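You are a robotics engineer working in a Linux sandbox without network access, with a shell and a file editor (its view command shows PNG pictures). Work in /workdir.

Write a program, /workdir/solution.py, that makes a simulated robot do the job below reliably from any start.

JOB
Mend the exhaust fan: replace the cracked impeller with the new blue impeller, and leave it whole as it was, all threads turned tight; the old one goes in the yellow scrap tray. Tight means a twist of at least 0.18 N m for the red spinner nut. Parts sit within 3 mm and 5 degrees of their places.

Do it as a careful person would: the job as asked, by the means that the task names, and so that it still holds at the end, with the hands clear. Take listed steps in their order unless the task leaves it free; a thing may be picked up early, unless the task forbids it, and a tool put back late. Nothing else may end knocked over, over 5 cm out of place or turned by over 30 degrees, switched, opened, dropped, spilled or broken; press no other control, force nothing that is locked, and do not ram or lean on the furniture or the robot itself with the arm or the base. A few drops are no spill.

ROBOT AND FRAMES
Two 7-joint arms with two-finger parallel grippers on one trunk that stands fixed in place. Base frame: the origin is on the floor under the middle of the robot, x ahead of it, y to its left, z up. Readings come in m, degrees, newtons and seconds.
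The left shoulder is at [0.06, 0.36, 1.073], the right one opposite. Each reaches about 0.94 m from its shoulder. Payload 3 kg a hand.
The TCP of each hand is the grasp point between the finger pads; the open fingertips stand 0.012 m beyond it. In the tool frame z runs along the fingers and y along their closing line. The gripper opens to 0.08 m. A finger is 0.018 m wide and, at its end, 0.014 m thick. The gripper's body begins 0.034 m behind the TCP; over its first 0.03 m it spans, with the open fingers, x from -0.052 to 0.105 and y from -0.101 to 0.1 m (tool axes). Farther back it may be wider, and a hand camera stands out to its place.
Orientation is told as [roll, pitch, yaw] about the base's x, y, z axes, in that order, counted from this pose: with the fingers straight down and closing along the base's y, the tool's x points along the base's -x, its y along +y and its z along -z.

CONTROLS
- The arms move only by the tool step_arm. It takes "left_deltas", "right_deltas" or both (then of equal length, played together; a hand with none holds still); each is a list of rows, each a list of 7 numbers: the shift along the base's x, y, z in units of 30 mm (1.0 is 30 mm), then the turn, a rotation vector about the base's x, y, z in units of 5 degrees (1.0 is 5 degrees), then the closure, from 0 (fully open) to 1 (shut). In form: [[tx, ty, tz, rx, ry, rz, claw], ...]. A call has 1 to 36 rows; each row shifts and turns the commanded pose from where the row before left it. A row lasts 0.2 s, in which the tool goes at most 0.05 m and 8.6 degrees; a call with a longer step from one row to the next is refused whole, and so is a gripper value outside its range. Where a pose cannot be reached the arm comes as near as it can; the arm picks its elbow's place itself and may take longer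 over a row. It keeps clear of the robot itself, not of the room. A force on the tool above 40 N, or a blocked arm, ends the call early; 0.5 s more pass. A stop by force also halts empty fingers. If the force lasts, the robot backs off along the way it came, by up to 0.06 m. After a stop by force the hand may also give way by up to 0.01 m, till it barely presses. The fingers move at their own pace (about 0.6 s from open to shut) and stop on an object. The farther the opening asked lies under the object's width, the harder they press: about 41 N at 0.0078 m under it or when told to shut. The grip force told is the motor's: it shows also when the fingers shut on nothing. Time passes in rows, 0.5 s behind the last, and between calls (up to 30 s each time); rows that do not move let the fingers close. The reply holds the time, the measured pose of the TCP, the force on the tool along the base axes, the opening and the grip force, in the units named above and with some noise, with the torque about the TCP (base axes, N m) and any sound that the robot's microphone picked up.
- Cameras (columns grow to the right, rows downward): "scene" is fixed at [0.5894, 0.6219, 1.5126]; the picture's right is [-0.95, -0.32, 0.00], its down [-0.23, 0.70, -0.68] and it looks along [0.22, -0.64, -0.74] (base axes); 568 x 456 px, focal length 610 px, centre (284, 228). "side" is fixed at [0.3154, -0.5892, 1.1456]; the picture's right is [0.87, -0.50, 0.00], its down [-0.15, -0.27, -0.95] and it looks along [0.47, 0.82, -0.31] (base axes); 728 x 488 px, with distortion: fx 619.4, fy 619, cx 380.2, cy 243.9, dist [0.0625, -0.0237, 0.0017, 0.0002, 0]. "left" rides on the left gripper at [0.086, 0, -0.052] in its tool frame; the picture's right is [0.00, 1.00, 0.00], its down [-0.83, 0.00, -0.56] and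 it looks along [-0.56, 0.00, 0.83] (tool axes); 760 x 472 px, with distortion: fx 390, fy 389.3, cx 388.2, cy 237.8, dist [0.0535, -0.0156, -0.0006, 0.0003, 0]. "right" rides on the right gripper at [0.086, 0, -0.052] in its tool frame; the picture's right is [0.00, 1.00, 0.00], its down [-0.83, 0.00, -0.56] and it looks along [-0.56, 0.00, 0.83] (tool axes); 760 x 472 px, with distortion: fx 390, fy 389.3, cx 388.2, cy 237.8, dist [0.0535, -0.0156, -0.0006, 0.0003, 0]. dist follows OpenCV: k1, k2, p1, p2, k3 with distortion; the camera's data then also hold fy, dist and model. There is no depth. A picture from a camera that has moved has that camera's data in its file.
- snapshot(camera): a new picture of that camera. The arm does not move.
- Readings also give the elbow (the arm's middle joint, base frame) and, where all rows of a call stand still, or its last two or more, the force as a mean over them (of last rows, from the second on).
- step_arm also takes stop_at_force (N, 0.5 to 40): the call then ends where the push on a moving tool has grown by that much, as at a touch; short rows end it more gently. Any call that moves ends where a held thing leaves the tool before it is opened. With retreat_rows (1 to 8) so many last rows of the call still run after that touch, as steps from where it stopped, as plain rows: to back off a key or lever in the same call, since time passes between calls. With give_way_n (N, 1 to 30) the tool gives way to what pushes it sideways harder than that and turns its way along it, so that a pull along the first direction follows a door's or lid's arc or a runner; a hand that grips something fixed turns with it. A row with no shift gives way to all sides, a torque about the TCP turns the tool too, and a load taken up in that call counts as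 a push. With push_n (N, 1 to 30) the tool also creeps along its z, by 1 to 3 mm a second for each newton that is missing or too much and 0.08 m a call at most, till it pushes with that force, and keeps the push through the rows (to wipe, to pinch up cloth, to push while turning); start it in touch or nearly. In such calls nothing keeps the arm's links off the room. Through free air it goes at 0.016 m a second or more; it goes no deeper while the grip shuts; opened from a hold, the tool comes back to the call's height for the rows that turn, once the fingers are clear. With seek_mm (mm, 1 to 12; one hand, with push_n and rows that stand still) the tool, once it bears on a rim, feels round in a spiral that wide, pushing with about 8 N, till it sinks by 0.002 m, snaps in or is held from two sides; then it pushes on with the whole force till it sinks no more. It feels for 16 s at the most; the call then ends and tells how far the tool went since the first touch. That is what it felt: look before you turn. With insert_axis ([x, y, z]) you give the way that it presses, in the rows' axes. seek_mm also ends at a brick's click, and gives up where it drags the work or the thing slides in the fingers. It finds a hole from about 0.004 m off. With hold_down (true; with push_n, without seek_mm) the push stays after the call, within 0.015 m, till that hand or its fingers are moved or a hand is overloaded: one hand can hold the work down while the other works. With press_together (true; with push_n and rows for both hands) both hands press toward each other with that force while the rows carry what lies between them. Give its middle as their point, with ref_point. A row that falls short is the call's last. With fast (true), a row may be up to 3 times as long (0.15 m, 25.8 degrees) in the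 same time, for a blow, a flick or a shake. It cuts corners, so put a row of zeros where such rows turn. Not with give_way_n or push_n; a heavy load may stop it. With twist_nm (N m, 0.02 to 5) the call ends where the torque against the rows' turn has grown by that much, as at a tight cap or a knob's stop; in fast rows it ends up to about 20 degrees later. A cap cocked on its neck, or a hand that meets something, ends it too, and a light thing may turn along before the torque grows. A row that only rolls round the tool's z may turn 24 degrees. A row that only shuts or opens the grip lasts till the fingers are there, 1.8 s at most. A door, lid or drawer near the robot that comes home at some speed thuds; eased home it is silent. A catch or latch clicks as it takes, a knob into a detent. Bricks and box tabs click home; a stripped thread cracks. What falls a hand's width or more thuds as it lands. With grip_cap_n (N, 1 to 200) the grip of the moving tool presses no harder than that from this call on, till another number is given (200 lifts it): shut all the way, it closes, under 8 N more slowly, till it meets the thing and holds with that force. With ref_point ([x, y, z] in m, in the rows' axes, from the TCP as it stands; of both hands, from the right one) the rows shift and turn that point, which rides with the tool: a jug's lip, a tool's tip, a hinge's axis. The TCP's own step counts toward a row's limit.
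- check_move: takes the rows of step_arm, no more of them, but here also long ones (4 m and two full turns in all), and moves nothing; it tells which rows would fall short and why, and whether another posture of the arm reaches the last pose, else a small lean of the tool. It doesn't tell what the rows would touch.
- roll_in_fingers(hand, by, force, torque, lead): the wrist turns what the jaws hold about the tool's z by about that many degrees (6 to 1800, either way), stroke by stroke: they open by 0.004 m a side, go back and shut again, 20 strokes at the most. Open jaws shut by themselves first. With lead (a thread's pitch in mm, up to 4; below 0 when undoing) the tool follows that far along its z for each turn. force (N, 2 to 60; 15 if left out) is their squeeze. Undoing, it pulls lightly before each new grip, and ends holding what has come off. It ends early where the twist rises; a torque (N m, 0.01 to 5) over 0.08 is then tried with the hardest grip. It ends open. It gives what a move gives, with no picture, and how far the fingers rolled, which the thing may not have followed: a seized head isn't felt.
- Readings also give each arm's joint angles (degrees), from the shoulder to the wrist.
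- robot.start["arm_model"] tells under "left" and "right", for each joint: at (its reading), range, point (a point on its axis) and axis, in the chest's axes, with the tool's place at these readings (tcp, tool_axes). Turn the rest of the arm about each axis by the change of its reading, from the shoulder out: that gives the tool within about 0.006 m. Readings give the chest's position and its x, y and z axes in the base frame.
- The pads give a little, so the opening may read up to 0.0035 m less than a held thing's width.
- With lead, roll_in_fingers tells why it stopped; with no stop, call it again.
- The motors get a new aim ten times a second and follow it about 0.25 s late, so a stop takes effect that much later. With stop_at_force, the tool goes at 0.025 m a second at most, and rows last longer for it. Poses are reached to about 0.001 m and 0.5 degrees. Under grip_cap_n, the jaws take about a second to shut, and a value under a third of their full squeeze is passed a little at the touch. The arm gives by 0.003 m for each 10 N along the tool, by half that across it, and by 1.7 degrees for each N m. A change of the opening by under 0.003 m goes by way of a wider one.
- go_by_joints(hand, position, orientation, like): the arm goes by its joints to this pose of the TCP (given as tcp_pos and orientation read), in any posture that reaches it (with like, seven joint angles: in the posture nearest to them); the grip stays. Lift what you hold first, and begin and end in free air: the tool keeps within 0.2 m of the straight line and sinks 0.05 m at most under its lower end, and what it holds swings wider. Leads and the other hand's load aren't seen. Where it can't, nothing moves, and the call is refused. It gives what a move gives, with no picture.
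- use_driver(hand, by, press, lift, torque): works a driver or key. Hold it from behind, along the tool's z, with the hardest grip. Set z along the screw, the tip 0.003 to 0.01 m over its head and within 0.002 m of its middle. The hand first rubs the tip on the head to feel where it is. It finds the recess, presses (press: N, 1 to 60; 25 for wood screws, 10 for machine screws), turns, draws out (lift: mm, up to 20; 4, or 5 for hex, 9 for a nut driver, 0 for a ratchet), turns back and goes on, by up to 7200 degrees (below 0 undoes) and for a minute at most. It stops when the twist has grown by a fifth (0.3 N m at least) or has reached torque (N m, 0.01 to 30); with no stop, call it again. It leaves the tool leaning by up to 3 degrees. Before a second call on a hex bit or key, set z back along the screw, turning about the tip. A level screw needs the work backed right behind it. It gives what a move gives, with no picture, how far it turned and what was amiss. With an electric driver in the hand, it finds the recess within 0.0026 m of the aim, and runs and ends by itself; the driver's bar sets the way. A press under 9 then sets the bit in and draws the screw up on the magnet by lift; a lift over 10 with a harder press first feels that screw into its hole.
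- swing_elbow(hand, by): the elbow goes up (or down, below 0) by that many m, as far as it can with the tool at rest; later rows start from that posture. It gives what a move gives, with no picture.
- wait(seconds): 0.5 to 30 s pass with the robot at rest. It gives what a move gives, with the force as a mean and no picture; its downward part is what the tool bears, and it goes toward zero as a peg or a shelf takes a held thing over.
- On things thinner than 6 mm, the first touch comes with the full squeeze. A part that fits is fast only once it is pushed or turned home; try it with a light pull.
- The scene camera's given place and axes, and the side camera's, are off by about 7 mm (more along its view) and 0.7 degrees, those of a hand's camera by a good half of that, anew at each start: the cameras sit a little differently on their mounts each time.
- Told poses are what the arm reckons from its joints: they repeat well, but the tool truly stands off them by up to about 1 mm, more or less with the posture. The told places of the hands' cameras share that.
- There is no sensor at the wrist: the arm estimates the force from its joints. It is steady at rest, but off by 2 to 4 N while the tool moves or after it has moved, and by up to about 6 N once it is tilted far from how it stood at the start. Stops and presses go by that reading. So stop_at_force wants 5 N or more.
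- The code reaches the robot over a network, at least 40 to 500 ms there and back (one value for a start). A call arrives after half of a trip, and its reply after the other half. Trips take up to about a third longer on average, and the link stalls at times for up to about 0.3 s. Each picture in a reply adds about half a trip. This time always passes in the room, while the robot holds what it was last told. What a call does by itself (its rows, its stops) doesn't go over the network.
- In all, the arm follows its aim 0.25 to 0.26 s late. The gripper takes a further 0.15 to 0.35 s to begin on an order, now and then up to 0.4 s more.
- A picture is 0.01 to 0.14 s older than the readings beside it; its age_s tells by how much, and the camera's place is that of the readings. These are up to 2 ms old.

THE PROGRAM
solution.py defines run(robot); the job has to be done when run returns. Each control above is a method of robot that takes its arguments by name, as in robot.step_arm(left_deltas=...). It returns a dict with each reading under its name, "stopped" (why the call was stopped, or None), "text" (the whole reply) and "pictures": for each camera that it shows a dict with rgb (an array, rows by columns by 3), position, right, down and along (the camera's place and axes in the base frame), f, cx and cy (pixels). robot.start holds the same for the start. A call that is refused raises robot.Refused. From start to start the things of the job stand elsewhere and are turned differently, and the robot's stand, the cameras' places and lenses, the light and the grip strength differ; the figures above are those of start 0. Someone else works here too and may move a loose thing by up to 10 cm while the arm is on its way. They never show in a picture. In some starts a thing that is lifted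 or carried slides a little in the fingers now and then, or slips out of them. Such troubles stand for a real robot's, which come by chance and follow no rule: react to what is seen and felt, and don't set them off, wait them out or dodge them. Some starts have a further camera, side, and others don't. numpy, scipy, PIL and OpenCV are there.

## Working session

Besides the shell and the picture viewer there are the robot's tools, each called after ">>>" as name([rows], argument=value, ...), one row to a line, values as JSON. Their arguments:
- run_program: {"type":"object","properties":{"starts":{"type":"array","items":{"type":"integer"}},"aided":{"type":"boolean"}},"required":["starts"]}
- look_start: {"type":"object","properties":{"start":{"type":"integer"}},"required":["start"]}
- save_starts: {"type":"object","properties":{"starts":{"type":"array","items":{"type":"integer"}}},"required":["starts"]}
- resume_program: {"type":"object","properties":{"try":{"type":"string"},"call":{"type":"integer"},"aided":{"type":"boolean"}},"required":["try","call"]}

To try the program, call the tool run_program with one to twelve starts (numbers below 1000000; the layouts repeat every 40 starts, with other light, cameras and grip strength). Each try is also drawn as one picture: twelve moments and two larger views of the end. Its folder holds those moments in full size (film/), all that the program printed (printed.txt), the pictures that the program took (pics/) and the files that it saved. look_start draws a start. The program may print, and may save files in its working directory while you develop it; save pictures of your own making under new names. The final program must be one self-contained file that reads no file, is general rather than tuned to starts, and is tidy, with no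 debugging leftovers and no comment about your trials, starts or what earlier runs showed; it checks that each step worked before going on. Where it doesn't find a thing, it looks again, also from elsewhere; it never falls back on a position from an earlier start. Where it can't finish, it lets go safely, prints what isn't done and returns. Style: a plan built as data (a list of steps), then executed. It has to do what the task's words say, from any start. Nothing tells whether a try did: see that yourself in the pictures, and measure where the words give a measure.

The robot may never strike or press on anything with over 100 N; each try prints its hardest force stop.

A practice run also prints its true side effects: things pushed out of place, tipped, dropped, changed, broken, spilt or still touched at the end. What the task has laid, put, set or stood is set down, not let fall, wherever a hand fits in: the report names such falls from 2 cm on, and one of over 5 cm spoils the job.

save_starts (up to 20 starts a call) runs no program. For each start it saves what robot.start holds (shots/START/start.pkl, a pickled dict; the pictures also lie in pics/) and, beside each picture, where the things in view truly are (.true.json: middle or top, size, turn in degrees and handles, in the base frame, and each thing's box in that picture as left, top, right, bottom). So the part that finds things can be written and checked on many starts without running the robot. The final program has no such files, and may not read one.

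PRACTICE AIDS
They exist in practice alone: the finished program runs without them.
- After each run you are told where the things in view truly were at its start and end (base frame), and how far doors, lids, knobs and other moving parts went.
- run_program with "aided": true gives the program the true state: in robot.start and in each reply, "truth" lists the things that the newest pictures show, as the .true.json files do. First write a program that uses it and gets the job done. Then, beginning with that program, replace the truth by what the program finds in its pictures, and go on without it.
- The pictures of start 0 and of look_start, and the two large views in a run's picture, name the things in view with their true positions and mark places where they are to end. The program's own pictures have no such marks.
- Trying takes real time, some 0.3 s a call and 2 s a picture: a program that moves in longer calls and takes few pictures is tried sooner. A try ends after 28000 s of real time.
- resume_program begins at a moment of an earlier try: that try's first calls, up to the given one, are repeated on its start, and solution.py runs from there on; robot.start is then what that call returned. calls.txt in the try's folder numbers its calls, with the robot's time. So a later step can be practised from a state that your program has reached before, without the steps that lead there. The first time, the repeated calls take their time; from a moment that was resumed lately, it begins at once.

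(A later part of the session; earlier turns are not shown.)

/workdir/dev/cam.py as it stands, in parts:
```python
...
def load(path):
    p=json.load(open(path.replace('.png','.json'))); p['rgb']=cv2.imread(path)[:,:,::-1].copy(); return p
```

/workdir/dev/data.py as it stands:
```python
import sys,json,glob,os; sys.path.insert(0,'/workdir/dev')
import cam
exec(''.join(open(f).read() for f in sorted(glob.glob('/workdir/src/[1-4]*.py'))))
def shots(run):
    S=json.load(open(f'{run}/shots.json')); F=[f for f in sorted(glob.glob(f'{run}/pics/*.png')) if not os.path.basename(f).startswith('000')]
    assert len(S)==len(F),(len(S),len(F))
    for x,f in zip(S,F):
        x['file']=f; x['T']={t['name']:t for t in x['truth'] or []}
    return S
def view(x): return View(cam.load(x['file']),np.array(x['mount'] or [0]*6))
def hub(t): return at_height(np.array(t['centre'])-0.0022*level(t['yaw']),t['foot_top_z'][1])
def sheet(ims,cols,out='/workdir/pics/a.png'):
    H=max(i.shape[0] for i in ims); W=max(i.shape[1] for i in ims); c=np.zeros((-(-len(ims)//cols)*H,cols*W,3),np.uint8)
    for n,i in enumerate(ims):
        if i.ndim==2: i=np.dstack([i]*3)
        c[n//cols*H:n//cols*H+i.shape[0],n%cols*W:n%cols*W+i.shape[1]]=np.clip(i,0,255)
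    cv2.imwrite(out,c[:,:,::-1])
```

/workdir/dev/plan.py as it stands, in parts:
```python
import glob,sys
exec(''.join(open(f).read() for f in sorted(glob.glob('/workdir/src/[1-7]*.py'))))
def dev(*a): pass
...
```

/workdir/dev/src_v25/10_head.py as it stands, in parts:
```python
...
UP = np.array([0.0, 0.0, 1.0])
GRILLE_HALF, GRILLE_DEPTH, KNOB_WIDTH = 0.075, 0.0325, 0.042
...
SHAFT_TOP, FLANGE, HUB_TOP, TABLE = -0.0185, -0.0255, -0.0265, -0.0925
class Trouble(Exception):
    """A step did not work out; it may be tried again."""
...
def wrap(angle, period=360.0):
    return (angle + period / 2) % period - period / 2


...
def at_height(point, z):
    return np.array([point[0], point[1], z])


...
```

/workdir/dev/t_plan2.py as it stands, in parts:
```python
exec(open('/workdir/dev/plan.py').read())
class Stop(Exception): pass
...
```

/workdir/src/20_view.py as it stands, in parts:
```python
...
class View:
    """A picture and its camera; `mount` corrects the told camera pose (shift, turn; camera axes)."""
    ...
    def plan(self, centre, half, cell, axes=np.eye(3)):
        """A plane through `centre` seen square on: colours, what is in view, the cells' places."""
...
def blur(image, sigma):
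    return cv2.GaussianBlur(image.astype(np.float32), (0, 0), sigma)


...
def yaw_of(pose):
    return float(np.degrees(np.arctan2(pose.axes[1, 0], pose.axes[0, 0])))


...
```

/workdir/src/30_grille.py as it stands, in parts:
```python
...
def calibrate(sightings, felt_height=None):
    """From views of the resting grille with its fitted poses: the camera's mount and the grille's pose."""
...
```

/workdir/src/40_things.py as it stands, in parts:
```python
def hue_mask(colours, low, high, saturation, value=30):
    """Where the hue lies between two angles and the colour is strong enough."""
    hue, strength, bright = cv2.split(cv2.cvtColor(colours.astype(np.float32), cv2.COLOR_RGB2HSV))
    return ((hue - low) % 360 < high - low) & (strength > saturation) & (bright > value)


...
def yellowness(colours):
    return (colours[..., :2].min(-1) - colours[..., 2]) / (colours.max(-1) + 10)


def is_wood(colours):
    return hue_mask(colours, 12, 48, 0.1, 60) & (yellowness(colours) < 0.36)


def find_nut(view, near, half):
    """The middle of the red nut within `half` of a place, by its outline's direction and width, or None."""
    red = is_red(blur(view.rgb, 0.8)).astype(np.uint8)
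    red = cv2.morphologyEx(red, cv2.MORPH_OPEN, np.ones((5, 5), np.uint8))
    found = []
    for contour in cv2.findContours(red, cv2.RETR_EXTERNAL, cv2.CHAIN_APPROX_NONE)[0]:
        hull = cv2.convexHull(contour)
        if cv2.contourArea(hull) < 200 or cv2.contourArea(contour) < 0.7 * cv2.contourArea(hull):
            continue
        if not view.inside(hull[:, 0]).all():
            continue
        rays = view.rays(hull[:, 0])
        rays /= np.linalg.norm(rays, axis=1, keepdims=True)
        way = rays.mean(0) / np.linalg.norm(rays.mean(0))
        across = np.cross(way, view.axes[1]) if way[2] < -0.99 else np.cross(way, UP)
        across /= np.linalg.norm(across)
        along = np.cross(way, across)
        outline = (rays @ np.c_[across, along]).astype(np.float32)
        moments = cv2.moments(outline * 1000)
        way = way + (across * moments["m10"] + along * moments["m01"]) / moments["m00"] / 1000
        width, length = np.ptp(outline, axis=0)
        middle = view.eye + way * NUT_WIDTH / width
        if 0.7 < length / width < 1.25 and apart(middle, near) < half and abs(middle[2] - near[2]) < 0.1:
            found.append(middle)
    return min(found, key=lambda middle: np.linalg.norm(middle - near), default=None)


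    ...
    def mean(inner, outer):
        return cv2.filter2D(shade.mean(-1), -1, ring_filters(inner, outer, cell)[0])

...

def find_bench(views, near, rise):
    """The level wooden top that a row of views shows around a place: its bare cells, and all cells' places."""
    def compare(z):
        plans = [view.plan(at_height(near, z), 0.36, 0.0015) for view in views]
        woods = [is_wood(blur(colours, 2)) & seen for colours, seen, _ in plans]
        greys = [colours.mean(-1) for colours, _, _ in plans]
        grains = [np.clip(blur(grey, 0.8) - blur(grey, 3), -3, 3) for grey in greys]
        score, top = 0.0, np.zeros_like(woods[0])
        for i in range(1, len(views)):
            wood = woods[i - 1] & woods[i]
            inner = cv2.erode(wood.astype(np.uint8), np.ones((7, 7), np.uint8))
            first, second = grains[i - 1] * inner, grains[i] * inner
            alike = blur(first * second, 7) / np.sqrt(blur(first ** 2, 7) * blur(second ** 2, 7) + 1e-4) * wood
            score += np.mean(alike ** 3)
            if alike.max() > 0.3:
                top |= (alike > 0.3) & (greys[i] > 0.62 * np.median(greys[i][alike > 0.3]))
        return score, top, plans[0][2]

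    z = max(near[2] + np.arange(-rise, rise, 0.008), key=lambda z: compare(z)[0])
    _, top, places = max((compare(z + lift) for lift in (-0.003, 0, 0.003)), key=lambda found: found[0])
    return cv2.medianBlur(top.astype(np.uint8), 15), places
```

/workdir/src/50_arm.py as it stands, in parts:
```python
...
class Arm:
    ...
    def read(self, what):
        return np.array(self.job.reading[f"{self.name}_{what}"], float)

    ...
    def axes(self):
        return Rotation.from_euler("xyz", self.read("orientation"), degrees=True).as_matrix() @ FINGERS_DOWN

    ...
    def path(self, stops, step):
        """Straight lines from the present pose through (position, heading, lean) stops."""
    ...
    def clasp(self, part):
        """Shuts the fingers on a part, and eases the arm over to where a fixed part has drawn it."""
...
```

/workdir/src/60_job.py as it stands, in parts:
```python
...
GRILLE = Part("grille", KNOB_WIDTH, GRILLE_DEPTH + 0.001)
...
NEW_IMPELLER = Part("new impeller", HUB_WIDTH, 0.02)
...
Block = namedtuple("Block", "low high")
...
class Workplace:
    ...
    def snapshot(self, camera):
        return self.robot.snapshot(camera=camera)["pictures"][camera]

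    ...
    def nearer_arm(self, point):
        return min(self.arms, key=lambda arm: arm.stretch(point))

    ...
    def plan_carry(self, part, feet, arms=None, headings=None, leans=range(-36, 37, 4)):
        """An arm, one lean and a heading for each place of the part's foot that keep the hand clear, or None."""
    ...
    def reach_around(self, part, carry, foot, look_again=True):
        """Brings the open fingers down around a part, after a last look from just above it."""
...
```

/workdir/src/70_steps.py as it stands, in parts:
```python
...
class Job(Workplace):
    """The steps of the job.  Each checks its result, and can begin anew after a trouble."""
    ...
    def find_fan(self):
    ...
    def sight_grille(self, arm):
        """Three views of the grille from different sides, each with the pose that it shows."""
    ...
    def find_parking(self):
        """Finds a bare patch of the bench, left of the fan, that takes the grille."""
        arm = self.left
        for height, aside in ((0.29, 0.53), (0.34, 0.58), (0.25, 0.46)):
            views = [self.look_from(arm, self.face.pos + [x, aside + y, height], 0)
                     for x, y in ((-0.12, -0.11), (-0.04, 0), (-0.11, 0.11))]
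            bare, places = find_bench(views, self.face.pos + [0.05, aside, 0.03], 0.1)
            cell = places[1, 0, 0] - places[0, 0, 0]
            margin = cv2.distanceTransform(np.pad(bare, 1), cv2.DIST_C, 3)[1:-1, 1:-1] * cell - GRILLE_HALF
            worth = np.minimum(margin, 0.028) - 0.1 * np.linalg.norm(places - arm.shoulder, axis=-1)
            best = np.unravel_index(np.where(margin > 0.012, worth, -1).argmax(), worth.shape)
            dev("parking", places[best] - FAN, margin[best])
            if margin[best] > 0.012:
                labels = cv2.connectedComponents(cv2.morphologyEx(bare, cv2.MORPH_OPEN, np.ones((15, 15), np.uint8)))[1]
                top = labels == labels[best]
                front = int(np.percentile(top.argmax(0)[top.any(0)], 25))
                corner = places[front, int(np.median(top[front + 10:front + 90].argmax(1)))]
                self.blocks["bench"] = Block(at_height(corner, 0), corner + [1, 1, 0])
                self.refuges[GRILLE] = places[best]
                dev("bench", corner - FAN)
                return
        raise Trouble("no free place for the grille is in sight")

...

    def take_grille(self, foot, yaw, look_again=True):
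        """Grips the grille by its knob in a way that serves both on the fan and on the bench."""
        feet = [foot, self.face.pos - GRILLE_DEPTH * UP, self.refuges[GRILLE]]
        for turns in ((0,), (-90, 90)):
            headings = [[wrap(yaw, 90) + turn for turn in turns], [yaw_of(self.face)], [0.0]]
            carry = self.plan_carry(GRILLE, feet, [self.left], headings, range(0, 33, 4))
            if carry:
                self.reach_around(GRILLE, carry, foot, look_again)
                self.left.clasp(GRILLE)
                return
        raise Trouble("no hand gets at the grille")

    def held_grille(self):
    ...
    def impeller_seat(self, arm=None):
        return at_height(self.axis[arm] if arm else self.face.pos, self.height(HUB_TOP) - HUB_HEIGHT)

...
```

View /workdir/runs/027_start1001/film.png

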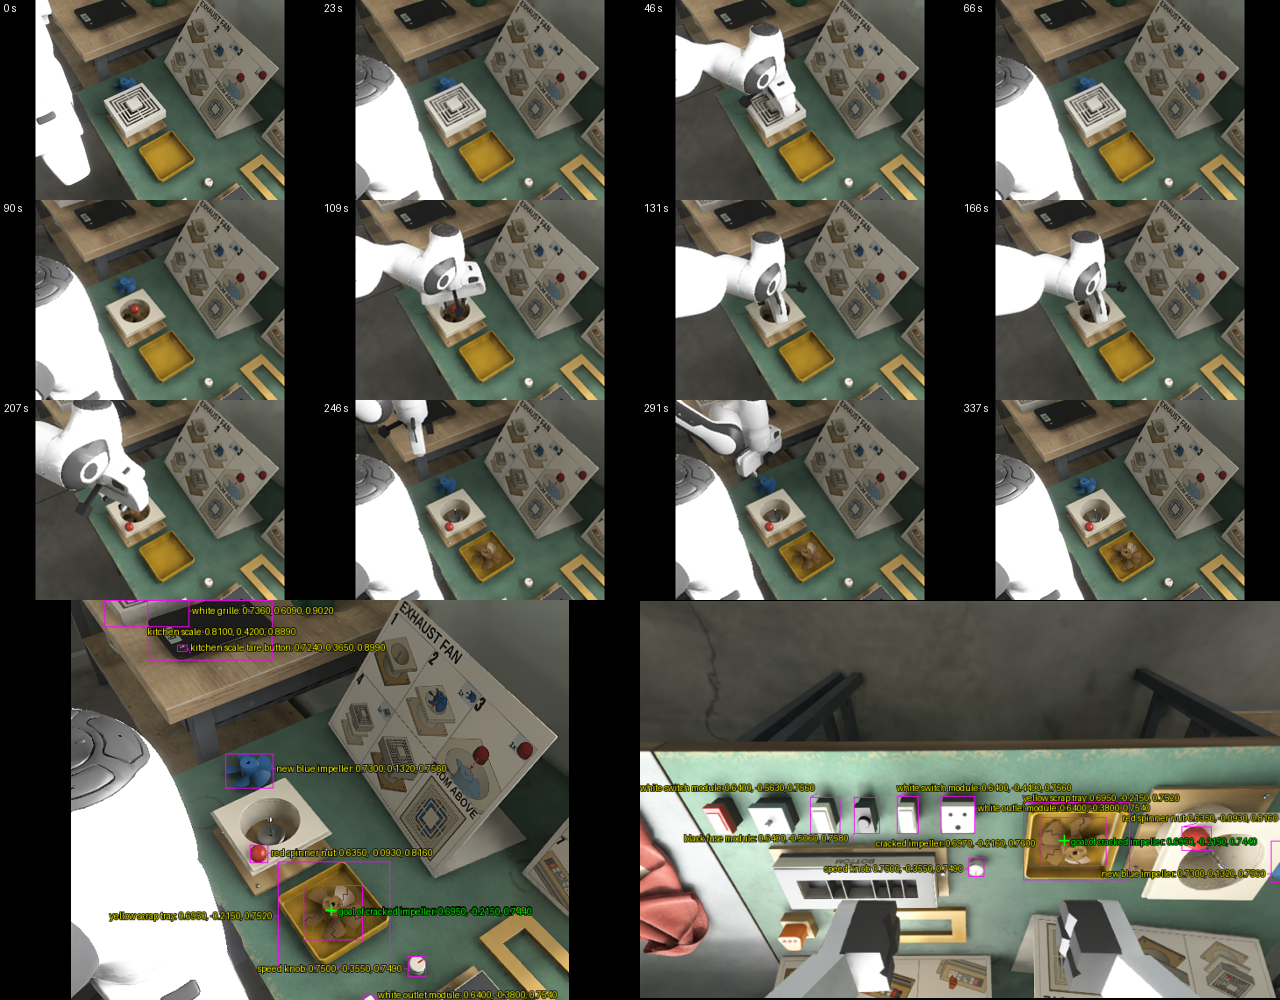

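```bash
cd /workdir; cat dev/cam.py | head -20; cat > dev/replay.py <<'E'
import glob,sys,os; sys.path.insert(0,'/workdir/dev')
import cam
exec(''.join(open(f).read() for f in sorted(glob.glob('/workdir/src/[1-7]*.py'))))
np.set_printoptions(precision=4,suppress=True)
FAN=np.zeros(3)
def dev(*a): print(*a)
def truth_of(p): return ''
def replay(run):
    F=[f for f in sorted(glob.glob(f'{run}/pics/*.png')) if not os.path.basename(f).startswith('000')]
    class R: start={'pictures':{c:cam.load(f'{run}/pics/000_{c}.png') for c in ('left','right','scene','side') if os.path.exists(f'{run}/pics/000_{c}.png')}}
    j=Job(R); it=iter(F); j.files=it; j.used=[]
    def look_from(arm,pos,heading):
        f=next(it); assert arm.name in f,(f,arm.name); j.used.append(f); return View(cam.load(f),arm.mount)
    j.look_from=look_from
    j.find_fan()
    j.nut_arm=j.nearer_arm(j.face.pos); S={}
    for arm in sorted(j.arms,key=lambda a:a is j.nut_arm):
        S[arm]=j.sight_grille(arm); _,j.face=calibrate(S[arm])
    for arm,v in S.items():
        arm.mount,j.face=calibrate(v,0.8325); j.axis[arm]=j.face.pos
    half = GRILLE_HALF * np.abs(j.face.axes[0]).sum()
    j.blocks["fan"] = Block(at_height(j.face.pos - half, 0), j.face.pos + [half, half, FLANGE])
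    FAN[:]=j.face.pos; print('face',j.face.pos)
    j.find_parking()
    return j
def tcp_of(f):
    v=View(cam.load(f)); T=np.array([[0,1,0],[-0.83,0,-0.56],[-0.56,0,0.83]]); ax=v.axes.T@T
    return v.eye-ax@np.array([0.086,0,-0.052]), np.degrees(np.arctan2(-ax[0,1],ax[1,1])), np.degrees(np.arccos(-ax[2,2]/np.linalg.norm(ax[:,2])))
E
python - <<'E'
exec(open('/workdir/dev/replay.py').read())
j=replay('runs/027_start1001'); print(j.blocks)
print(tcp_of('runs/027_start1001/pics/117_left.png'))
print(j.plan_carry(NEW_IMPELLER,[np.array([0.7318,0.1307,0.74]),j.impeller_seat()]))
j=replay('runs/027_start65'); print(j.blocks,j.refuges)
E
```

```text
import numpy as np, cv2, pickle, json, glob
def camR(p):
    R=np.array([p['right'],p['down'],p['along']],float)
    u,_,vt=np.linalg.svd(R); return u@vt
def project(p,P):
    P=np.asarray(P,float); R=camR(p)
    q=(P-np.asarray(p['position']))@R.T
    x=q[...,0]/q[...,2]; y=q[...,1]/q[...,2]
    d=p.get('dist')
    if d is not None:
        k1,k2,p1,p2,k3=d; r2=x*x+y*y; s=1+k1*r2+k2*r2**2+k3*r2**3
        x,y=x*s+2*p1*x*y+p2*(r2+2*x*x), y*s+p1*(r2+2*y*y)+2*p2*x*y
    return np.stack([p['cx']+p['f']*x,p['cy']+p.get('fy',p['f'])*y],-1)
def rays(p,uv):
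    uv=np.asarray(uv,float).reshape(-1,1,2)
    K=np.array([[p['f'],0,p['cx']],[0,p.get('fy',p['f']),p['cy']],[0,0,1]])
    n=cv2.undistortPoints(uv,K,np.array(p.get('dist',[0]*5),float)).reshape(-1,2)
    return np.c_[n,np.ones(len(n))]@camR(p)
def hit(p,uv,z):
    r=rays(p,uv); c=np.asarray(p['position']); return c+r*((z-c[2])/r[:,2:3])
face [ 0.6861 -0.0407  0.8325]
parking [0.0485 0.65   0.05  ] 0.028500000000000095
bench [-0.0565  0.3485  0.05  ]
{'fan': Block(low=array([ 0.6107, -0.116 ,  0.    ]), high=array([0.7614, 0.0347, 0.807 ])), 'bench': Block(low=array([0.6296, 0.3078, 0.    ]), high=array([1.6296, 1.3078, 0.8825]))}
(array([0.7311, 0.1312, 0.8436]), np.float64(-68.77088672171139), np.float64(0.19023214332772834))
Carry(arm=<__main__.Arm object at 0x7f624cd116a0>, lean=0, headings=(-68.84589292781564, -32.61798265018477), over_foot=np.float64(0.032))
face [ 0.7861 -0.0401  0.8325]
parking [0.1385 0.6515 0.047 ] 0.028500000000000095
bench [-0.058   0.2735  0.047 ]
{'fan': Block(low=array([ 0.7104, -0.1158,  0.    ]), high=array([0.8618, 0.0355, 0.807 ])), 'bench': Block(low=array([0.7281, 0.2334, 0.    ]), high=array([1.7281, 1.2334, 0.8795]))} {Part(name='grille', width=0.042, grip=0.0335): array([0.9246, 0.6114, 0.8795])}
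```

```bash
cd /workdir; cat > dev/t_bench.py <<'E'
exec(open('/workdir/dev/replay.py').read())
from data import sheet
ims=[]
for r in sys.argv[1:]:
    j=replay(r); V=[View(cam.load(f),j.left.mount) for f in j.used[-3:]]
    bare,places=find_bench(V,j.face.pos+[0.05,0.53,0.03],0.1)
    for v in V: ims.append(v.plan(places[240,240],0.36,0.0015)[0][::-1,::-1]*0.999)
    ims.append((bare*255)[::-1,::-1])
sheet([cv2.resize(i.astype(np.float32),None,fx=.85,fy=.85) for i in ims],4)
E
python dev/t_bench.py runs/027_start1001 runs/027_start65 runs/027_start48
```

```text
face [ 0.6861 -0.0407  0.8325]
parking [0.0485 0.65   0.05  ] 0.028500000000000095
bench [-0.0565  0.3485  0.05  ]
face [ 0.7861 -0.0401  0.8325]
parking [0.1385 0.6515 0.047 ] 0.028500000000000095
bench [-0.058   0.2735  0.047 ]
face [ 0.685  -0.1405  0.8325]
parking [0.0485 0.6545 0.047 ] 0.028500000000000095
bench [-0.061  0.272  0.047]
```

View /workdir/pics/a.png

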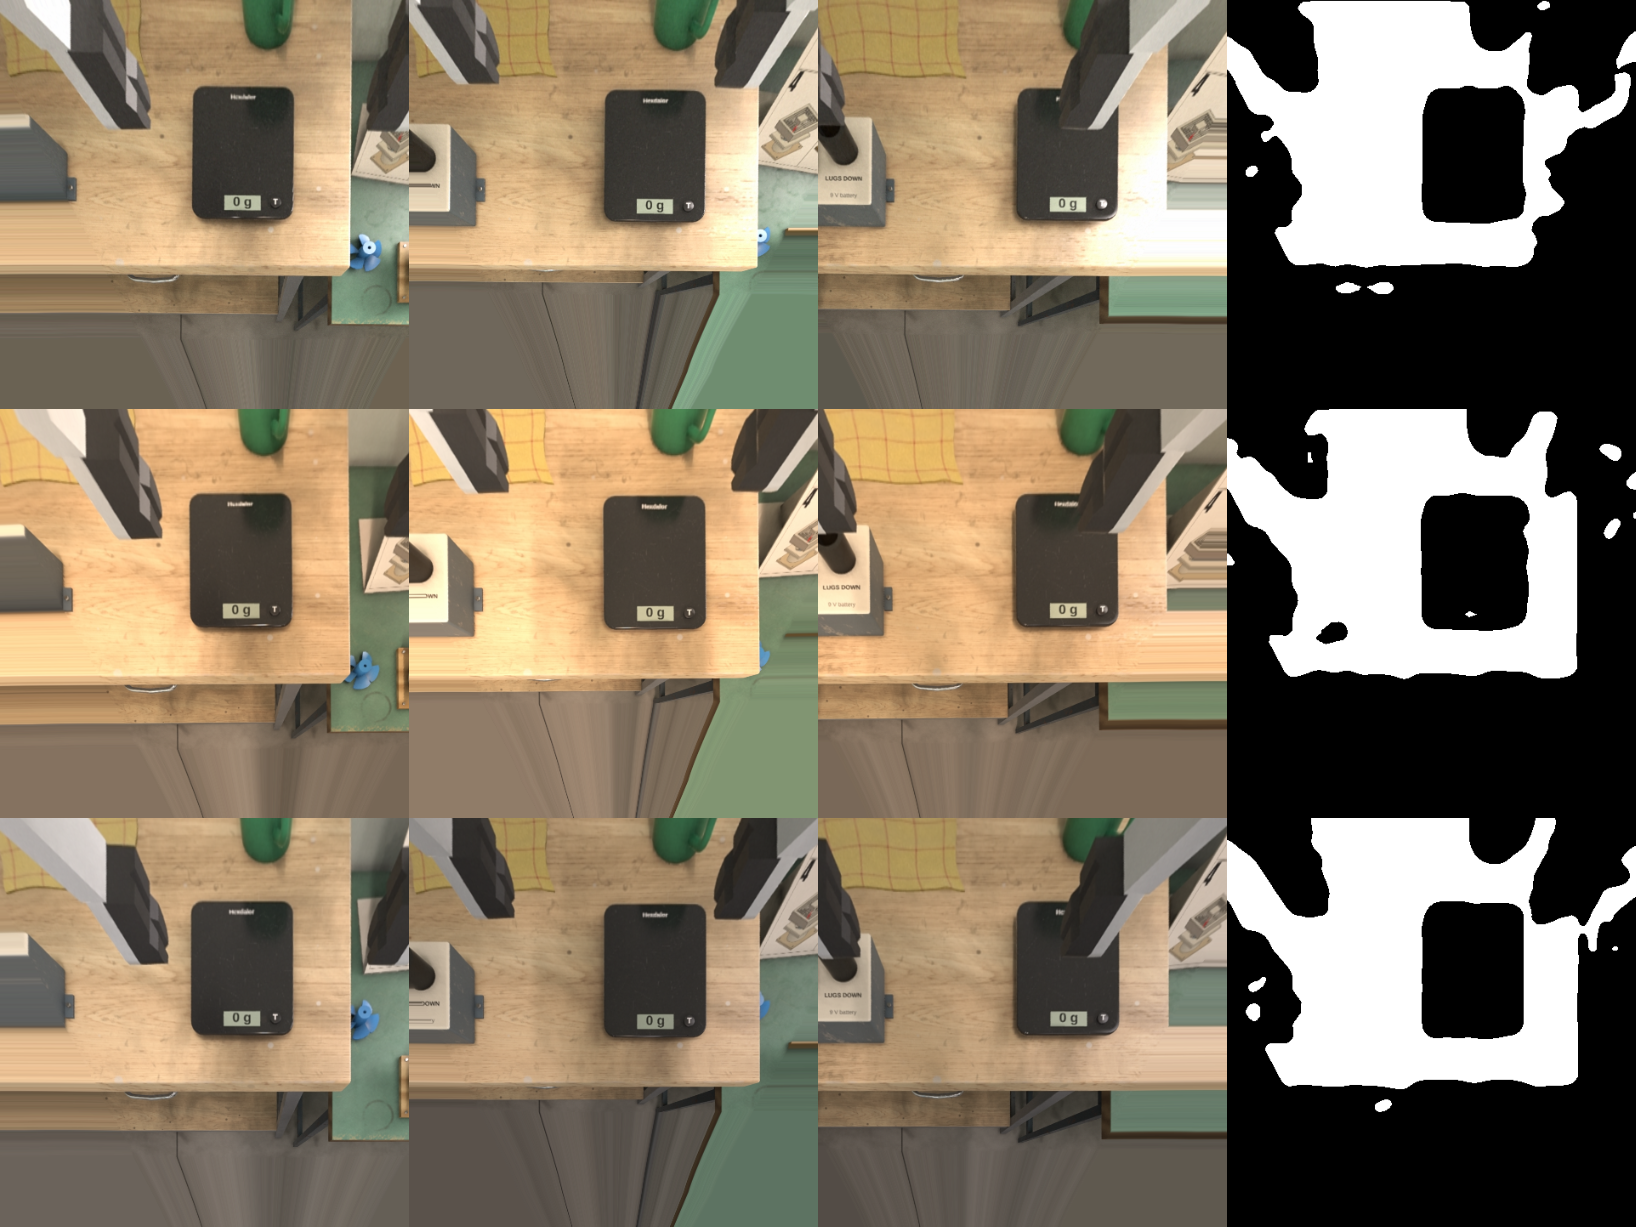

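```bash
cd /workdir; python - <<'E'
def sub(p,a,b):
    s=open(p).read(); assert s.count(a)==1,(p,a,s.count(a)); open(p,'w').write(s.replace(a,b))
p='src/40_things.py'; s=open(p).read()
s=s[:s.index('def find_bench(')]+'''def find_bench(views, near, rise):
    """The level wooden top that a row of views shows around a place, or None.

    Gives the cells' places, each cell's distance from the nearest thing or edge, and the near right corner."""
    cell = 0.0015

    def compare(z):
        plans = [view.plan(at_height(near, z), 0.36, cell) for view in views]
        woods = [is_wood(blur(colours, 2)) & seen for colours, seen, _ in plans]
        greys = [colours.mean(-1) for colours, _, _ in plans]
        grains = [np.clip(blur(grey, 0.8) - blur(grey, 3), -3, 3) for grey in greys]
        score, grained, coloured = 0.0, np.zeros_like(woods[0]), np.zeros_like(woods[0])
        for i in range(1, len(views)):
            wood = woods[i - 1] & woods[i]
            inner = cv2.erode(wood.astype(np.uint8), square(7))
            first, second = grains[i - 1] * inner, grains[i] * inner
            alike = blur(first * second, 7) / np.sqrt(blur(first ** 2, 7) * blur(second ** 2, 7) + 1e-4) * wood
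            score += np.mean(alike ** 3)
            if alike.max() > 0.3:
                for grey in greys[i - 1:i + 1]:
                    wood &= grey > 0.62 * np.median(grey[alike > 0.3])
                grained, coloured = grained | (wood & (alike > 0.3)), coloured | wood
        return score, grained.astype(np.uint8), coloured.astype(np.uint8), plans[0][2]

    z = max(near[2] + np.arange(-rise, rise, 0.008), key=lambda z: compare(z)[0])
    _, grained, coloured, places = max((compare(z + lift) for lift in (-0.003, 0, 0.003)), key=lambda found: found[0])
    grained = largest_patch(cv2.morphologyEx(cv2.medianBlur(grained, 15), cv2.MORPH_OPEN, square(15)))
    if grained.sum() * cell ** 2 < 0.02:
        return None
    front = int(np.percentile(grained.argmax(0)[grained.any(0)], 25))
    coloured = cv2.medianBlur(coloured, 7)
    coloured[:front] = 0
    bare = coloured & cv2.morphologyEx(grained, cv2.MORPH_CLOSE, square(61))
    strip = largest_patch(cv2.morphologyEx(coloured, cv2.MORPH_OPEN, square(9)))[front + 5:front + 65]
    room = cv2.distanceTransform(np.pad(bare, 1), cv2.DIST_C, 3)[1:-1, 1:-1] * cell
    return places, room, places[front, int(np.median(strip.argmax(1)))]

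'''
open(p,'w').write(s)
sub(p,'''def is_wood(colours):
    return hue_mask(colours, 12, 48, 0.1, 60) & (yellowness(colours) < 0.36)
''','''def is_wood(colours):
    glare = colours[..., :2].min(-1) > 225
    return (hue_mask(colours, 12, 48, 0.1, 60) & (yellowness(colours) < 0.36)) | glare


def square(size):
    return np.ones((size, size), np.uint8)


def largest_patch(mask):
    labels = cv2.connectedComponents(mask)[1]
    return mask & (labels == np.bincount(labels.ravel(), mask.ravel()).argmax())
''')
sub(p,"np.ones((5, 5), np.uint8))","square(5))")
p='src/70_steps.py'; s=open(p).read()
a=s.index("            bare, places = find_bench("); b=s.index('        raise Trouble("no free place')
s=s[:a]+'''            bench = find_bench(views, self.face.pos + [0.05, aside, 0.03], 0.1)
            if not bench:
                continue
            places, room, corner = bench
            margin = room - GRILLE_HALF
            worth = np.minimum(margin, 0.028) - 0.1 * np.linalg.norm(places - arm.shoulder, axis=-1)
            best = np.unravel_index(np.where(margin > 0.012, worth, -1).argmax(), worth.shape)
            self.blocks["bench"] = Block(at_height(corner, 0), corner + [1, 1, 0])
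            self.refuges[GRILLE] = places[best]
            dev("parking", places[best] - FAN, margin[best], "bench", corner - FAN)
            if margin[best] > 0.012 and self.plan_grille_carry(places[best], 0):
                return
'''+s[b:]
open(p,'w').write(s)
sub(p,'''    def take_grille(self, foot, yaw, look_again=True):
        """Grips the grille by its knob in a way that serves both on the fan and on the bench."""
        feet = [foot, self.face.pos - GRILLE_DEPTH * UP, self.refuges[GRILLE]]
        for turns in ((0,), (-90, 90)):
            headings = [[wrap(yaw, 90) + turn for turn in turns], [yaw_of(self.face)], [0.0]]
            carry = self.plan_carry(GRILLE, feet, [self.left], headings, range(0, 33, 4))
            if carry:
                self.reach_around(GRILLE, carry, foot, look_again)
                self.left.clasp(GRILLE)
                return
        raise Trouble("no hand gets at the grille")
''','''    def plan_grille_carry(self, foot, yaw):
        """A grip on the grille's knob that serves both on the fan and on the bench, or None."""
        feet = [foot, self.face.pos - GRILLE_DEPTH * UP, self.refuges[GRILLE]]
        for turns in ((0,), (-90, 90)):
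            headings = [[wrap(yaw, 90) + turn for turn in turns], [yaw_of(self.face)], [0.0]]
            carry = self.plan_carry(GRILLE, feet, [self.left], headings, range(0, 33, 4))
            if carry:
                return carry
        return None

    def take_grille(self, foot, yaw, look_again=True):
        carry = self.plan_grille_carry(foot, yaw)
        if not carry:
            raise Trouble("no hand gets at the grille")
        self.reach_around(GRILLE, carry, foot, look_again)
        self.left.clasp(GRILLE)
''')
E
cat > dev/t_bench2.py <<'E'
exec(open('/workdir/dev/replay.py').read())
import pickle
cv2.setNumThreads(1)
_print=print
for r in sys.argv[1:]:
    out=[]
    def dev(*a): out.extend(a)
    print=lambda *a:None
    try: j=replay(r)
    except BaseException as e: out.append(repr(e))
    _print(os.path.basename(r),*out,flush=True)
E
ls -d runs/02[1267]_start* | sort > /tmp/all; (timeout 560 python dev/t_bench2.py $(awk 'NR%2' /tmp/all) > /tmp/o1 &  timeout 560 python dev/t_bench2.py $(awk 'NR%2==0' /tmp/all) > /tmp/o2; wait); cat /tmp/o1 /tmp/o2 | sed 's/0000000[0-9]*//; s/999999[0-9]*//'
```

```text
021_start24 parking [0.0455 0.653  0.047 ] 0.028499998 bench [-0.058   0.2735  0.047 ]
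021_start27 parking [0.0365 0.6575 0.05  ] 0.0225 bench [-0.061  0.275  0.05 ]
021_start38 parking [0.038 0.656 0.05 ] 0.023999996 bench [-0.061   0.2735  0.05  ]
021_start6 parking [0.047  0.6575 0.05  ] 0.026999995 bench [-0.0595  0.275   0.05  ]
022_start10 parking [0.0485 0.656  0.047 ] 0.028499998 bench [-0.0595  0.2735  0.047 ]
022_start12 parking [0.0425 0.656  0.05  ] 0.023999996 bench [-0.0625  0.2735  0.05  ]
022_start14 parking [0.0485 0.656  0.047 ] 0.026999995 bench [-0.0565  0.272   0.047 ]
022_start16 parking [0.041  0.6545 0.05  ] 0.0255 bench [-0.061  0.275  0.05 ]
022_start18 parking [0.035  0.6575 0.05  ] 0.0225 bench [-0.064  0.275  0.05 ]
022_start20 parking [0.0425 0.6575 0.047 ] 0.026999995 bench [-0.061   0.2705  0.047 ]
026_start21 parking [0.0395 0.659  0.047 ] 0.0255 bench [-0.0625  0.272   0.047 ]
026_start26 parking [0.035  0.6575 0.05  ] 0.0225 bench [-0.061  0.275  0.05 ]
026_start30 parking [0.041 0.656 0.05 ] 0.026999995 bench [-0.061  0.278  0.05 ]
026_start33 parking [0.1175 0.6515 0.05  ] 0.028499998 bench [-0.0565  0.2765  0.05  ]
027_start1001 parking [0.044  0.6545 0.05  ] 0.026999995 bench [-0.058   0.2765  0.05  ]
027_start3003 parking [0.0455 0.653  0.05  ] 0.026999995 bench [-0.0625  0.2765  0.05  ]
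027_start4005 parking [0.047  0.6515 0.05  ] 0.026999995 bench [-0.058   0.2735  0.05  ]
027_start48 parking [0.0455 0.656  0.047 ] 0.026999995 bench [-0.061  0.272  0.047]
027_start6007 parking [0.0365 0.6605 0.047 ] 0.023999996 bench [-0.0625  0.2735  0.047 ]
027_start67 parking [0.0395 0.6575 0.05  ] 0.023999996 bench [-0.061  0.272  0.05 ]
021_start25 parking [0.0335 0.659  0.05  ] 0.020999998 bench [-0.0625  0.2765  0.05  ]
021_start35 parking [0.041  0.6545 0.05  ] 0.028499998 bench [-0.0625  0.2765  0.05  ]
021_start4 parking [0.0395 0.6575 0.05  ] 0.0225 bench [-0.0595  0.2765  0.05  ]
021_start8 parking [0.0455 0.6575 0.05  ] 0.0255 bench [-0.0625  0.272   0.05  ]
022_start11 parking [0.0395 0.6575 0.047 ] 0.0255 bench [-0.064  0.272  0.047]
022_start13 parking [0.044  0.6575 0.05  ] 0.0255 bench [-0.058  0.275  0.05 ]
022_start15 parking [0.0365 0.6605 0.047 ] 0.020999998 bench [-0.0625  0.272   0.047 ]
022_start17 parking [0.038 0.659 0.047] 0.020999998 bench [-0.0595  0.272   0.047 ]
022_start19 parking [0.0365 0.6605 0.05  ] 0.020999998 bench [-0.064   0.2765  0.05  ]
022_start9 parking [0.0335 0.665  0.05  ] 0.020999998 bench [-0.0625  0.2765  0.05  ]
026_start22 parking [0.0455 0.6575 0.047 ] 0.028499998 bench [-0.0595  0.2735  0.047 ]
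026_start28 parking [0.044 0.662 0.05 ] 0.023999996 bench [-0.0625  0.278   0.05  ]
026_start31 parking [0.044  0.6515 0.05  ] 0.026999995 bench [-0.058   0.2735  0.05  ]
026_start39 parking [0.0365 0.6605 0.047 ] 0.0255 bench [-0.0625  0.2735  0.047 ]
027_start2002 parking [0.047 0.653 0.05 ] 0.028499998 bench [-0.058  0.275  0.05 ]
027_start40 parking [0.0305 0.659  0.05  ] 0.020999998 bench [-0.064   0.2735  0.05  ]
027_start44 parking [0.044  0.6605 0.05  ] 0.018 bench [-0.0625  0.335   0.05  ]
027_start5006 parking [0.0425 0.656  0.05  ] 0.026999995 bench [-0.064  0.278  0.05 ]
027_start65 parking [0.044  0.6545 0.047 ] 0.028499998 bench [-0.0595  0.2735  0.047 ]
027_start7038 parking [0.0485 0.6545 0.047 ] 0.028499998 bench [-0.058  0.275  0.047]
```

```bash
cd /workdir; cat > dev/t_bench.py <<'E'
exec(open('/workdir/dev/replay.py').read())
from data import sheet
ims=[]
for r in sys.argv[1:]:
    j=replay(r); V=[View(cam.load(f),j.left.mount) for f in j.used[-3:]]
    places,room,corner=find_bench(V,j.face.pos+[0.05,0.53,0.03],0.1)
    for v in V:
        c=v.plan(places[240,240],0.36,0.0015)[0]; w=is_wood(blur(c,2)); 
        for x,y in ((-0.02,0.3),(0.02,0.3),(-0.02,0.72),(0.03,0.7),(0.05,0.57)):
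            i=np.round((j.face.pos+[x,y,0]-places[0,0])[:2]/0.0015).astype(int); print((x,y),blur(c,2)[i[0],i[1]].round(),int(w[i[0],i[1]]),end=' ')
        print()
        c[~w]*=[0.5,0.5,1]
        ims.append(c[::-1,::-1]*0.999)
    ims.append(((room>0)*255)[::-1,::-1])
sheet([cv2.resize(i.astype(np.float32),None,fx=.85,fy=.85) for i in ims],4)
E
python dev/t_bench.py runs/026_start33 runs/027_start44
```

```text
face [0.6853 0.0591 0.8325]
parking [0.1175 0.6515 0.05  ] 0.028499998 bench [-0.0565  0.2765  0.05  ]
(-0.02, 0.3) [234. 203. 155.] 1 (0.02, 0.3) [234. 201. 153.] 1 (-0.02, 0.72) [237. 222. 179.] 1 (0.03, 0.7) [238. 223. 180.] 1 (0.05, 0.57) [237. 209. 160.] 1 
(-0.02, 0.3) [221. 195. 150.] 1 (0.02, 0.3) [221. 194. 149.] 1 (-0.02, 0.72) [227. 213. 172.] 1 (0.03, 0.7) [227. 215. 176.] 1 (0.05, 0.57) [192. 163. 122.] 1 
(-0.02, 0.3) [227. 204. 161.] 1 (0.02, 0.3) [228. 203. 159.] 1 (-0.02, 0.72) [229. 200. 152.] 1 (0.03, 0.7) [226. 199. 151.] 1 (0.05, 0.57) [207. 175. 131.] 1 
face [0.6851 0.0102 0.8325]
parking [0.044  0.6605 0.05  ] 0.018 bench [-0.0625  0.335   0.05  ]
(-0.02, 0.3) [220. 211. 191.] 1 (0.02, 0.3) [222. 211. 189.] 1 (-0.02, 0.72) [206. 191. 164.] 1 (0.03, 0.7) [207. 194. 168.] 1 (0.05, 0.57) [143. 134. 113.] 1 
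(-0.02, 0.3) [228. 224. 211.] 0 (0.02, 0.3) [232. 231. 221.] 1 (-0.02, 0.72) [204. 189. 162.] 1 (0.03, 0.7) [205. 192. 166.] 1 (0.05, 0.57) [130. 122. 103.] 1 
(-0.02, 0.3) [245. 249. 249.] 1 (0.02, 0.3) [249. 254. 254.] 1 (-0.02, 0.72) [199. 184. 158.] 1 (0.03, 0.7) [200. 188. 163.] 1 (0.05, 0.57) [139. 130. 110.] 1 
```

View /workdir/pics/a.png

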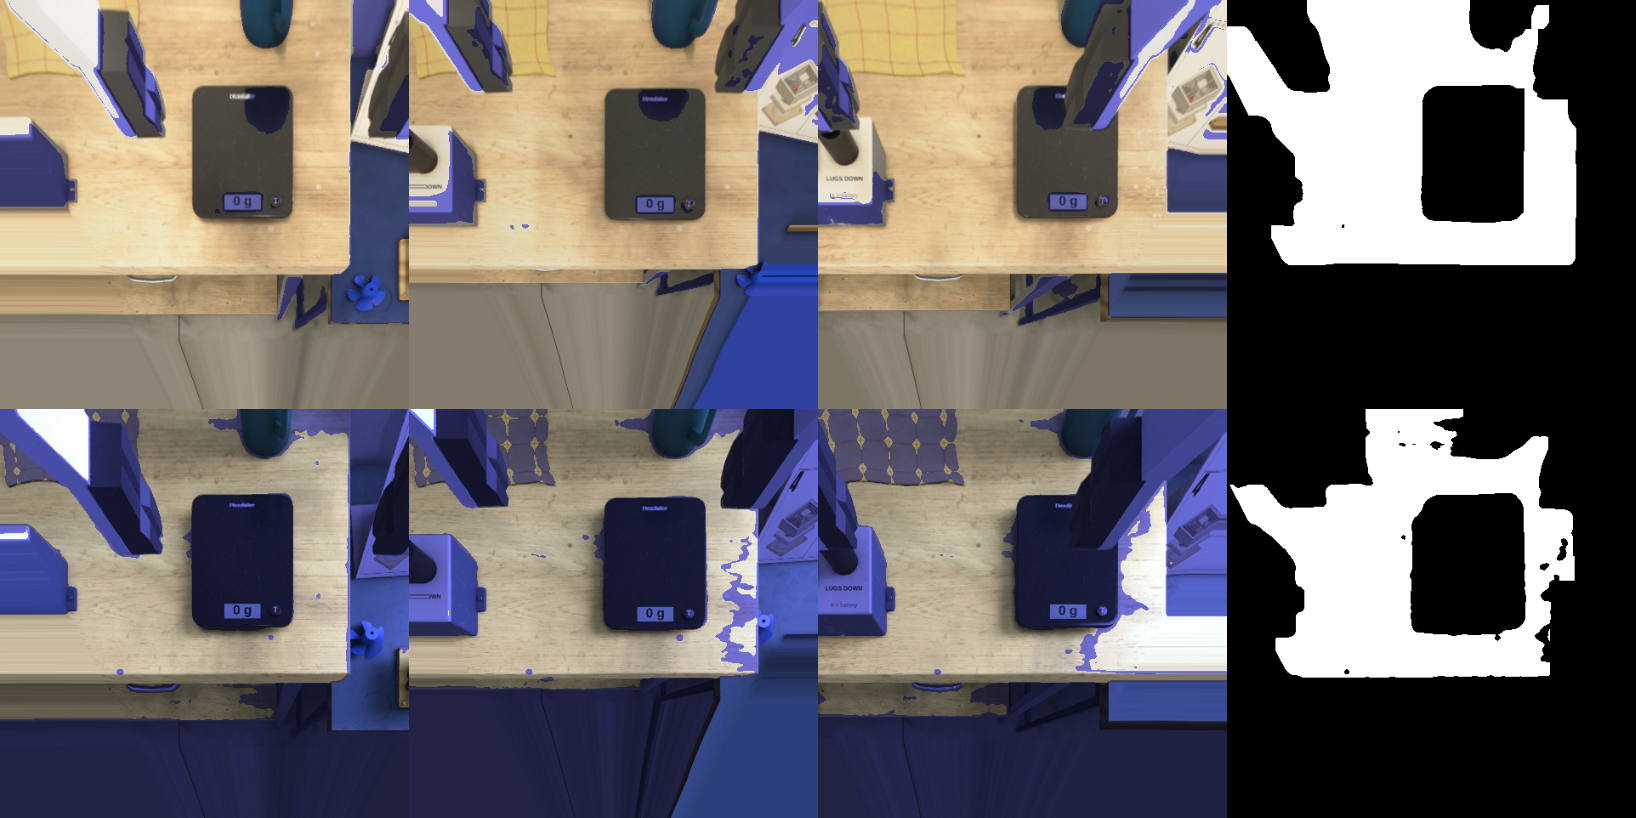

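```bash
cd /workdir; python - <<'E'
def sub(p,a,b):
    s=open(p).read(); assert s.count(a)==1,(p,a,s.count(a)); open(p,'w').write(s.replace(a,b))
p='src/40_things.py'
sub(p,'''    glare = colours[..., :2].min(-1) > 225
    return (hue_mask(colours, 12, 48, 0.1, 60) & (yellowness(colours) < 0.36)) | glare
''','''    """Where the colour is warm and pale, or white with glare."""
    red, green, blue = np.moveaxis(colours, -1, 0)
    return (red > 60) & (red > 0.92 * green) & (green > 0.92 * blue) & (yellowness(colours) < 0.4)
''')
sub(p,"coloured = cv2.medianBlur(coloured, 7)","coloured = cv2.medianBlur(coloured, 15)")
E
cat > dev/bench_all.sh <<'E'
cd /workdir; ls -d $@ | sort > /tmp/all; (timeout 570 python dev/t_bench2.py $(awk 'NR%2' /tmp/all) > /tmp/o1 &  timeout 570 python dev/t_bench2.py $(awk 'NR%2==0' /tmp/all) > /tmp/o2; wait); cat /tmp/o1 /tmp/o2 | sed 's/0000000[0-9]*//; s/99999[0-9]*//; s/parking//; s/bench//; s/  */ /g'
E
sh dev/bench_all.sh runs/02[1267]_start*
```

```text
021_start24 [0.0485 0.6515 0.047 ] 0.028499998 [-0.0565 0.2705 0.047 ]
021_start27 [0.0395 0.659 0.05 ] 0.0255 [-0.061 0.272 0.05 ]
021_start38 [0.0395 0.656 0.05 ] 0.0255 [-0.061 0.2705 0.05 ]
021_start6 [0.047 0.6575 0.05 ] 0.026 [-0.0595 0.272 0.05 ]
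022_start10 [0.05 0.656 0.047] 0.028499998 [-0.0565 0.272 0.047 ]
022_start12 [0.044 0.656 0.05 ] 0.0255 [-0.064 0.272 0.05 ]
022_start14 [0.0485 0.6545 0.047 ] 0.026 [-0.0565 0.269 0.047 ]
022_start16 [0.0425 0.6545 0.05 ] 0.026 [-0.0595 0.2735 0.05 ]
022_start18 [0.0365 0.6575 0.05 ] 0.023 [-0.064 0.272 0.05 ]
022_start20 [0.0425 0.6575 0.047 ] 0.026 [-0.061 0.269 0.047]
026_start21 [0.0395 0.6575 0.047 ] 0.0255 [-0.0625 0.269 0.047 ]
026_start26 [0.038 0.6575 0.05 ] 0.0255 [-0.061 0.2705 0.05 ]
026_start30 [0.0425 0.6575 0.05 ] 0.028499998 [-0.061 0.2765 0.05 ]
026_start33 [0.0485 0.6515 0.05 ] 0.028499998 [-0.0565 0.272 0.05 ]
027_start1001 [0.044 0.6545 0.05 ] 0.026 [-0.0565 0.2735 0.05 ]
027_start3003 [0.0455 0.653 0.05 ] 0.026 [-0.0565 0.2735 0.05 ]
027_start4005 [0.0485 0.653 0.05 ] 0.028499998 [-0.058 0.2705 0.05 ]
027_start48 [0.0455 0.6575 0.047 ] 0.026 [-0.061 0.269 0.047]
027_start6007 [0.038 0.659 0.047] 0.0255 [-0.0625 0.272 0.047 ]
027_start67 [0.041 0.6575 0.05 ] 0.0255 [-0.0625 0.269 0.05 ]
021_start25 [0.0365 0.6605 0.05 ] 0.023 [-0.0625 0.272 0.05 ]
021_start35 [0.044 0.6545 0.05 ] 0.028499998 [-0.0625 0.2735 0.05 ]
021_start4 [0.041 0.6575 0.05 ] 0.023 [-0.0595 0.272 0.05 ]
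021_start8 [0.0455 0.656 0.05 ] 0.0255 [-0.0625 0.2705 0.05 ]
022_start11 [0.041 0.656 0.047] 0.026 [-0.0625 0.269 0.047 ]
022_start13 [0.0455 0.6575 0.05 ] 0.026 [-0.058 0.2735 0.05 ]
022_start15 [0.038 0.662 0.047] 0.023 [-0.0625 0.2675 0.047 ]
022_start17 [0.041 0.6605 0.047 ] 0.023 [-0.061 0.269 0.047]
022_start19 [0.038 0.6605 0.05 ] 0.0225 [-0.064 0.2735 0.05 ]
022_start9 [0.035 0.6635 0.05 ] 0.0225 [-0.064 0.275 0.05 ]
026_start22 [0.0455 0.6575 0.047 ] 0.028499998 [-0.0595 0.272 0.047 ]
026_start28 [0.044 0.662 0.05 ] 0.023 [-0.0625 0.2765 0.05 ]
026_start31 [0.047 0.653 0.05 ] 0.028499998 [-0.058 0.2705 0.05 ]
026_start39 [0.038 0.659 0.047] 0.026 [-0.0625 0.269 0.047 ]
027_start2002 [0.047 0.653 0.05 ] 0.028499998 [-0.0595 0.275 0.05 ]
027_start40 [0.032 0.659 0.05 ] 0.0225 [-0.0655 0.2705 0.05 ]
027_start44 [0.032 0.662 0.05 ] 0.020 [-0.0625 0.275 0.05 ]
027_start5006 [0.0425 0.6545 0.05 ] 0.026 [-0.064 0.2735 0.05 ]
027_start65 [0.044 0.6545 0.047 ] 0.028499998 [-0.0595 0.272 0.047 ]
027_start7038 [0.0485 0.6545 0.047 ] 0.028499998 [-0.0565 0.269 0.047 ]
```

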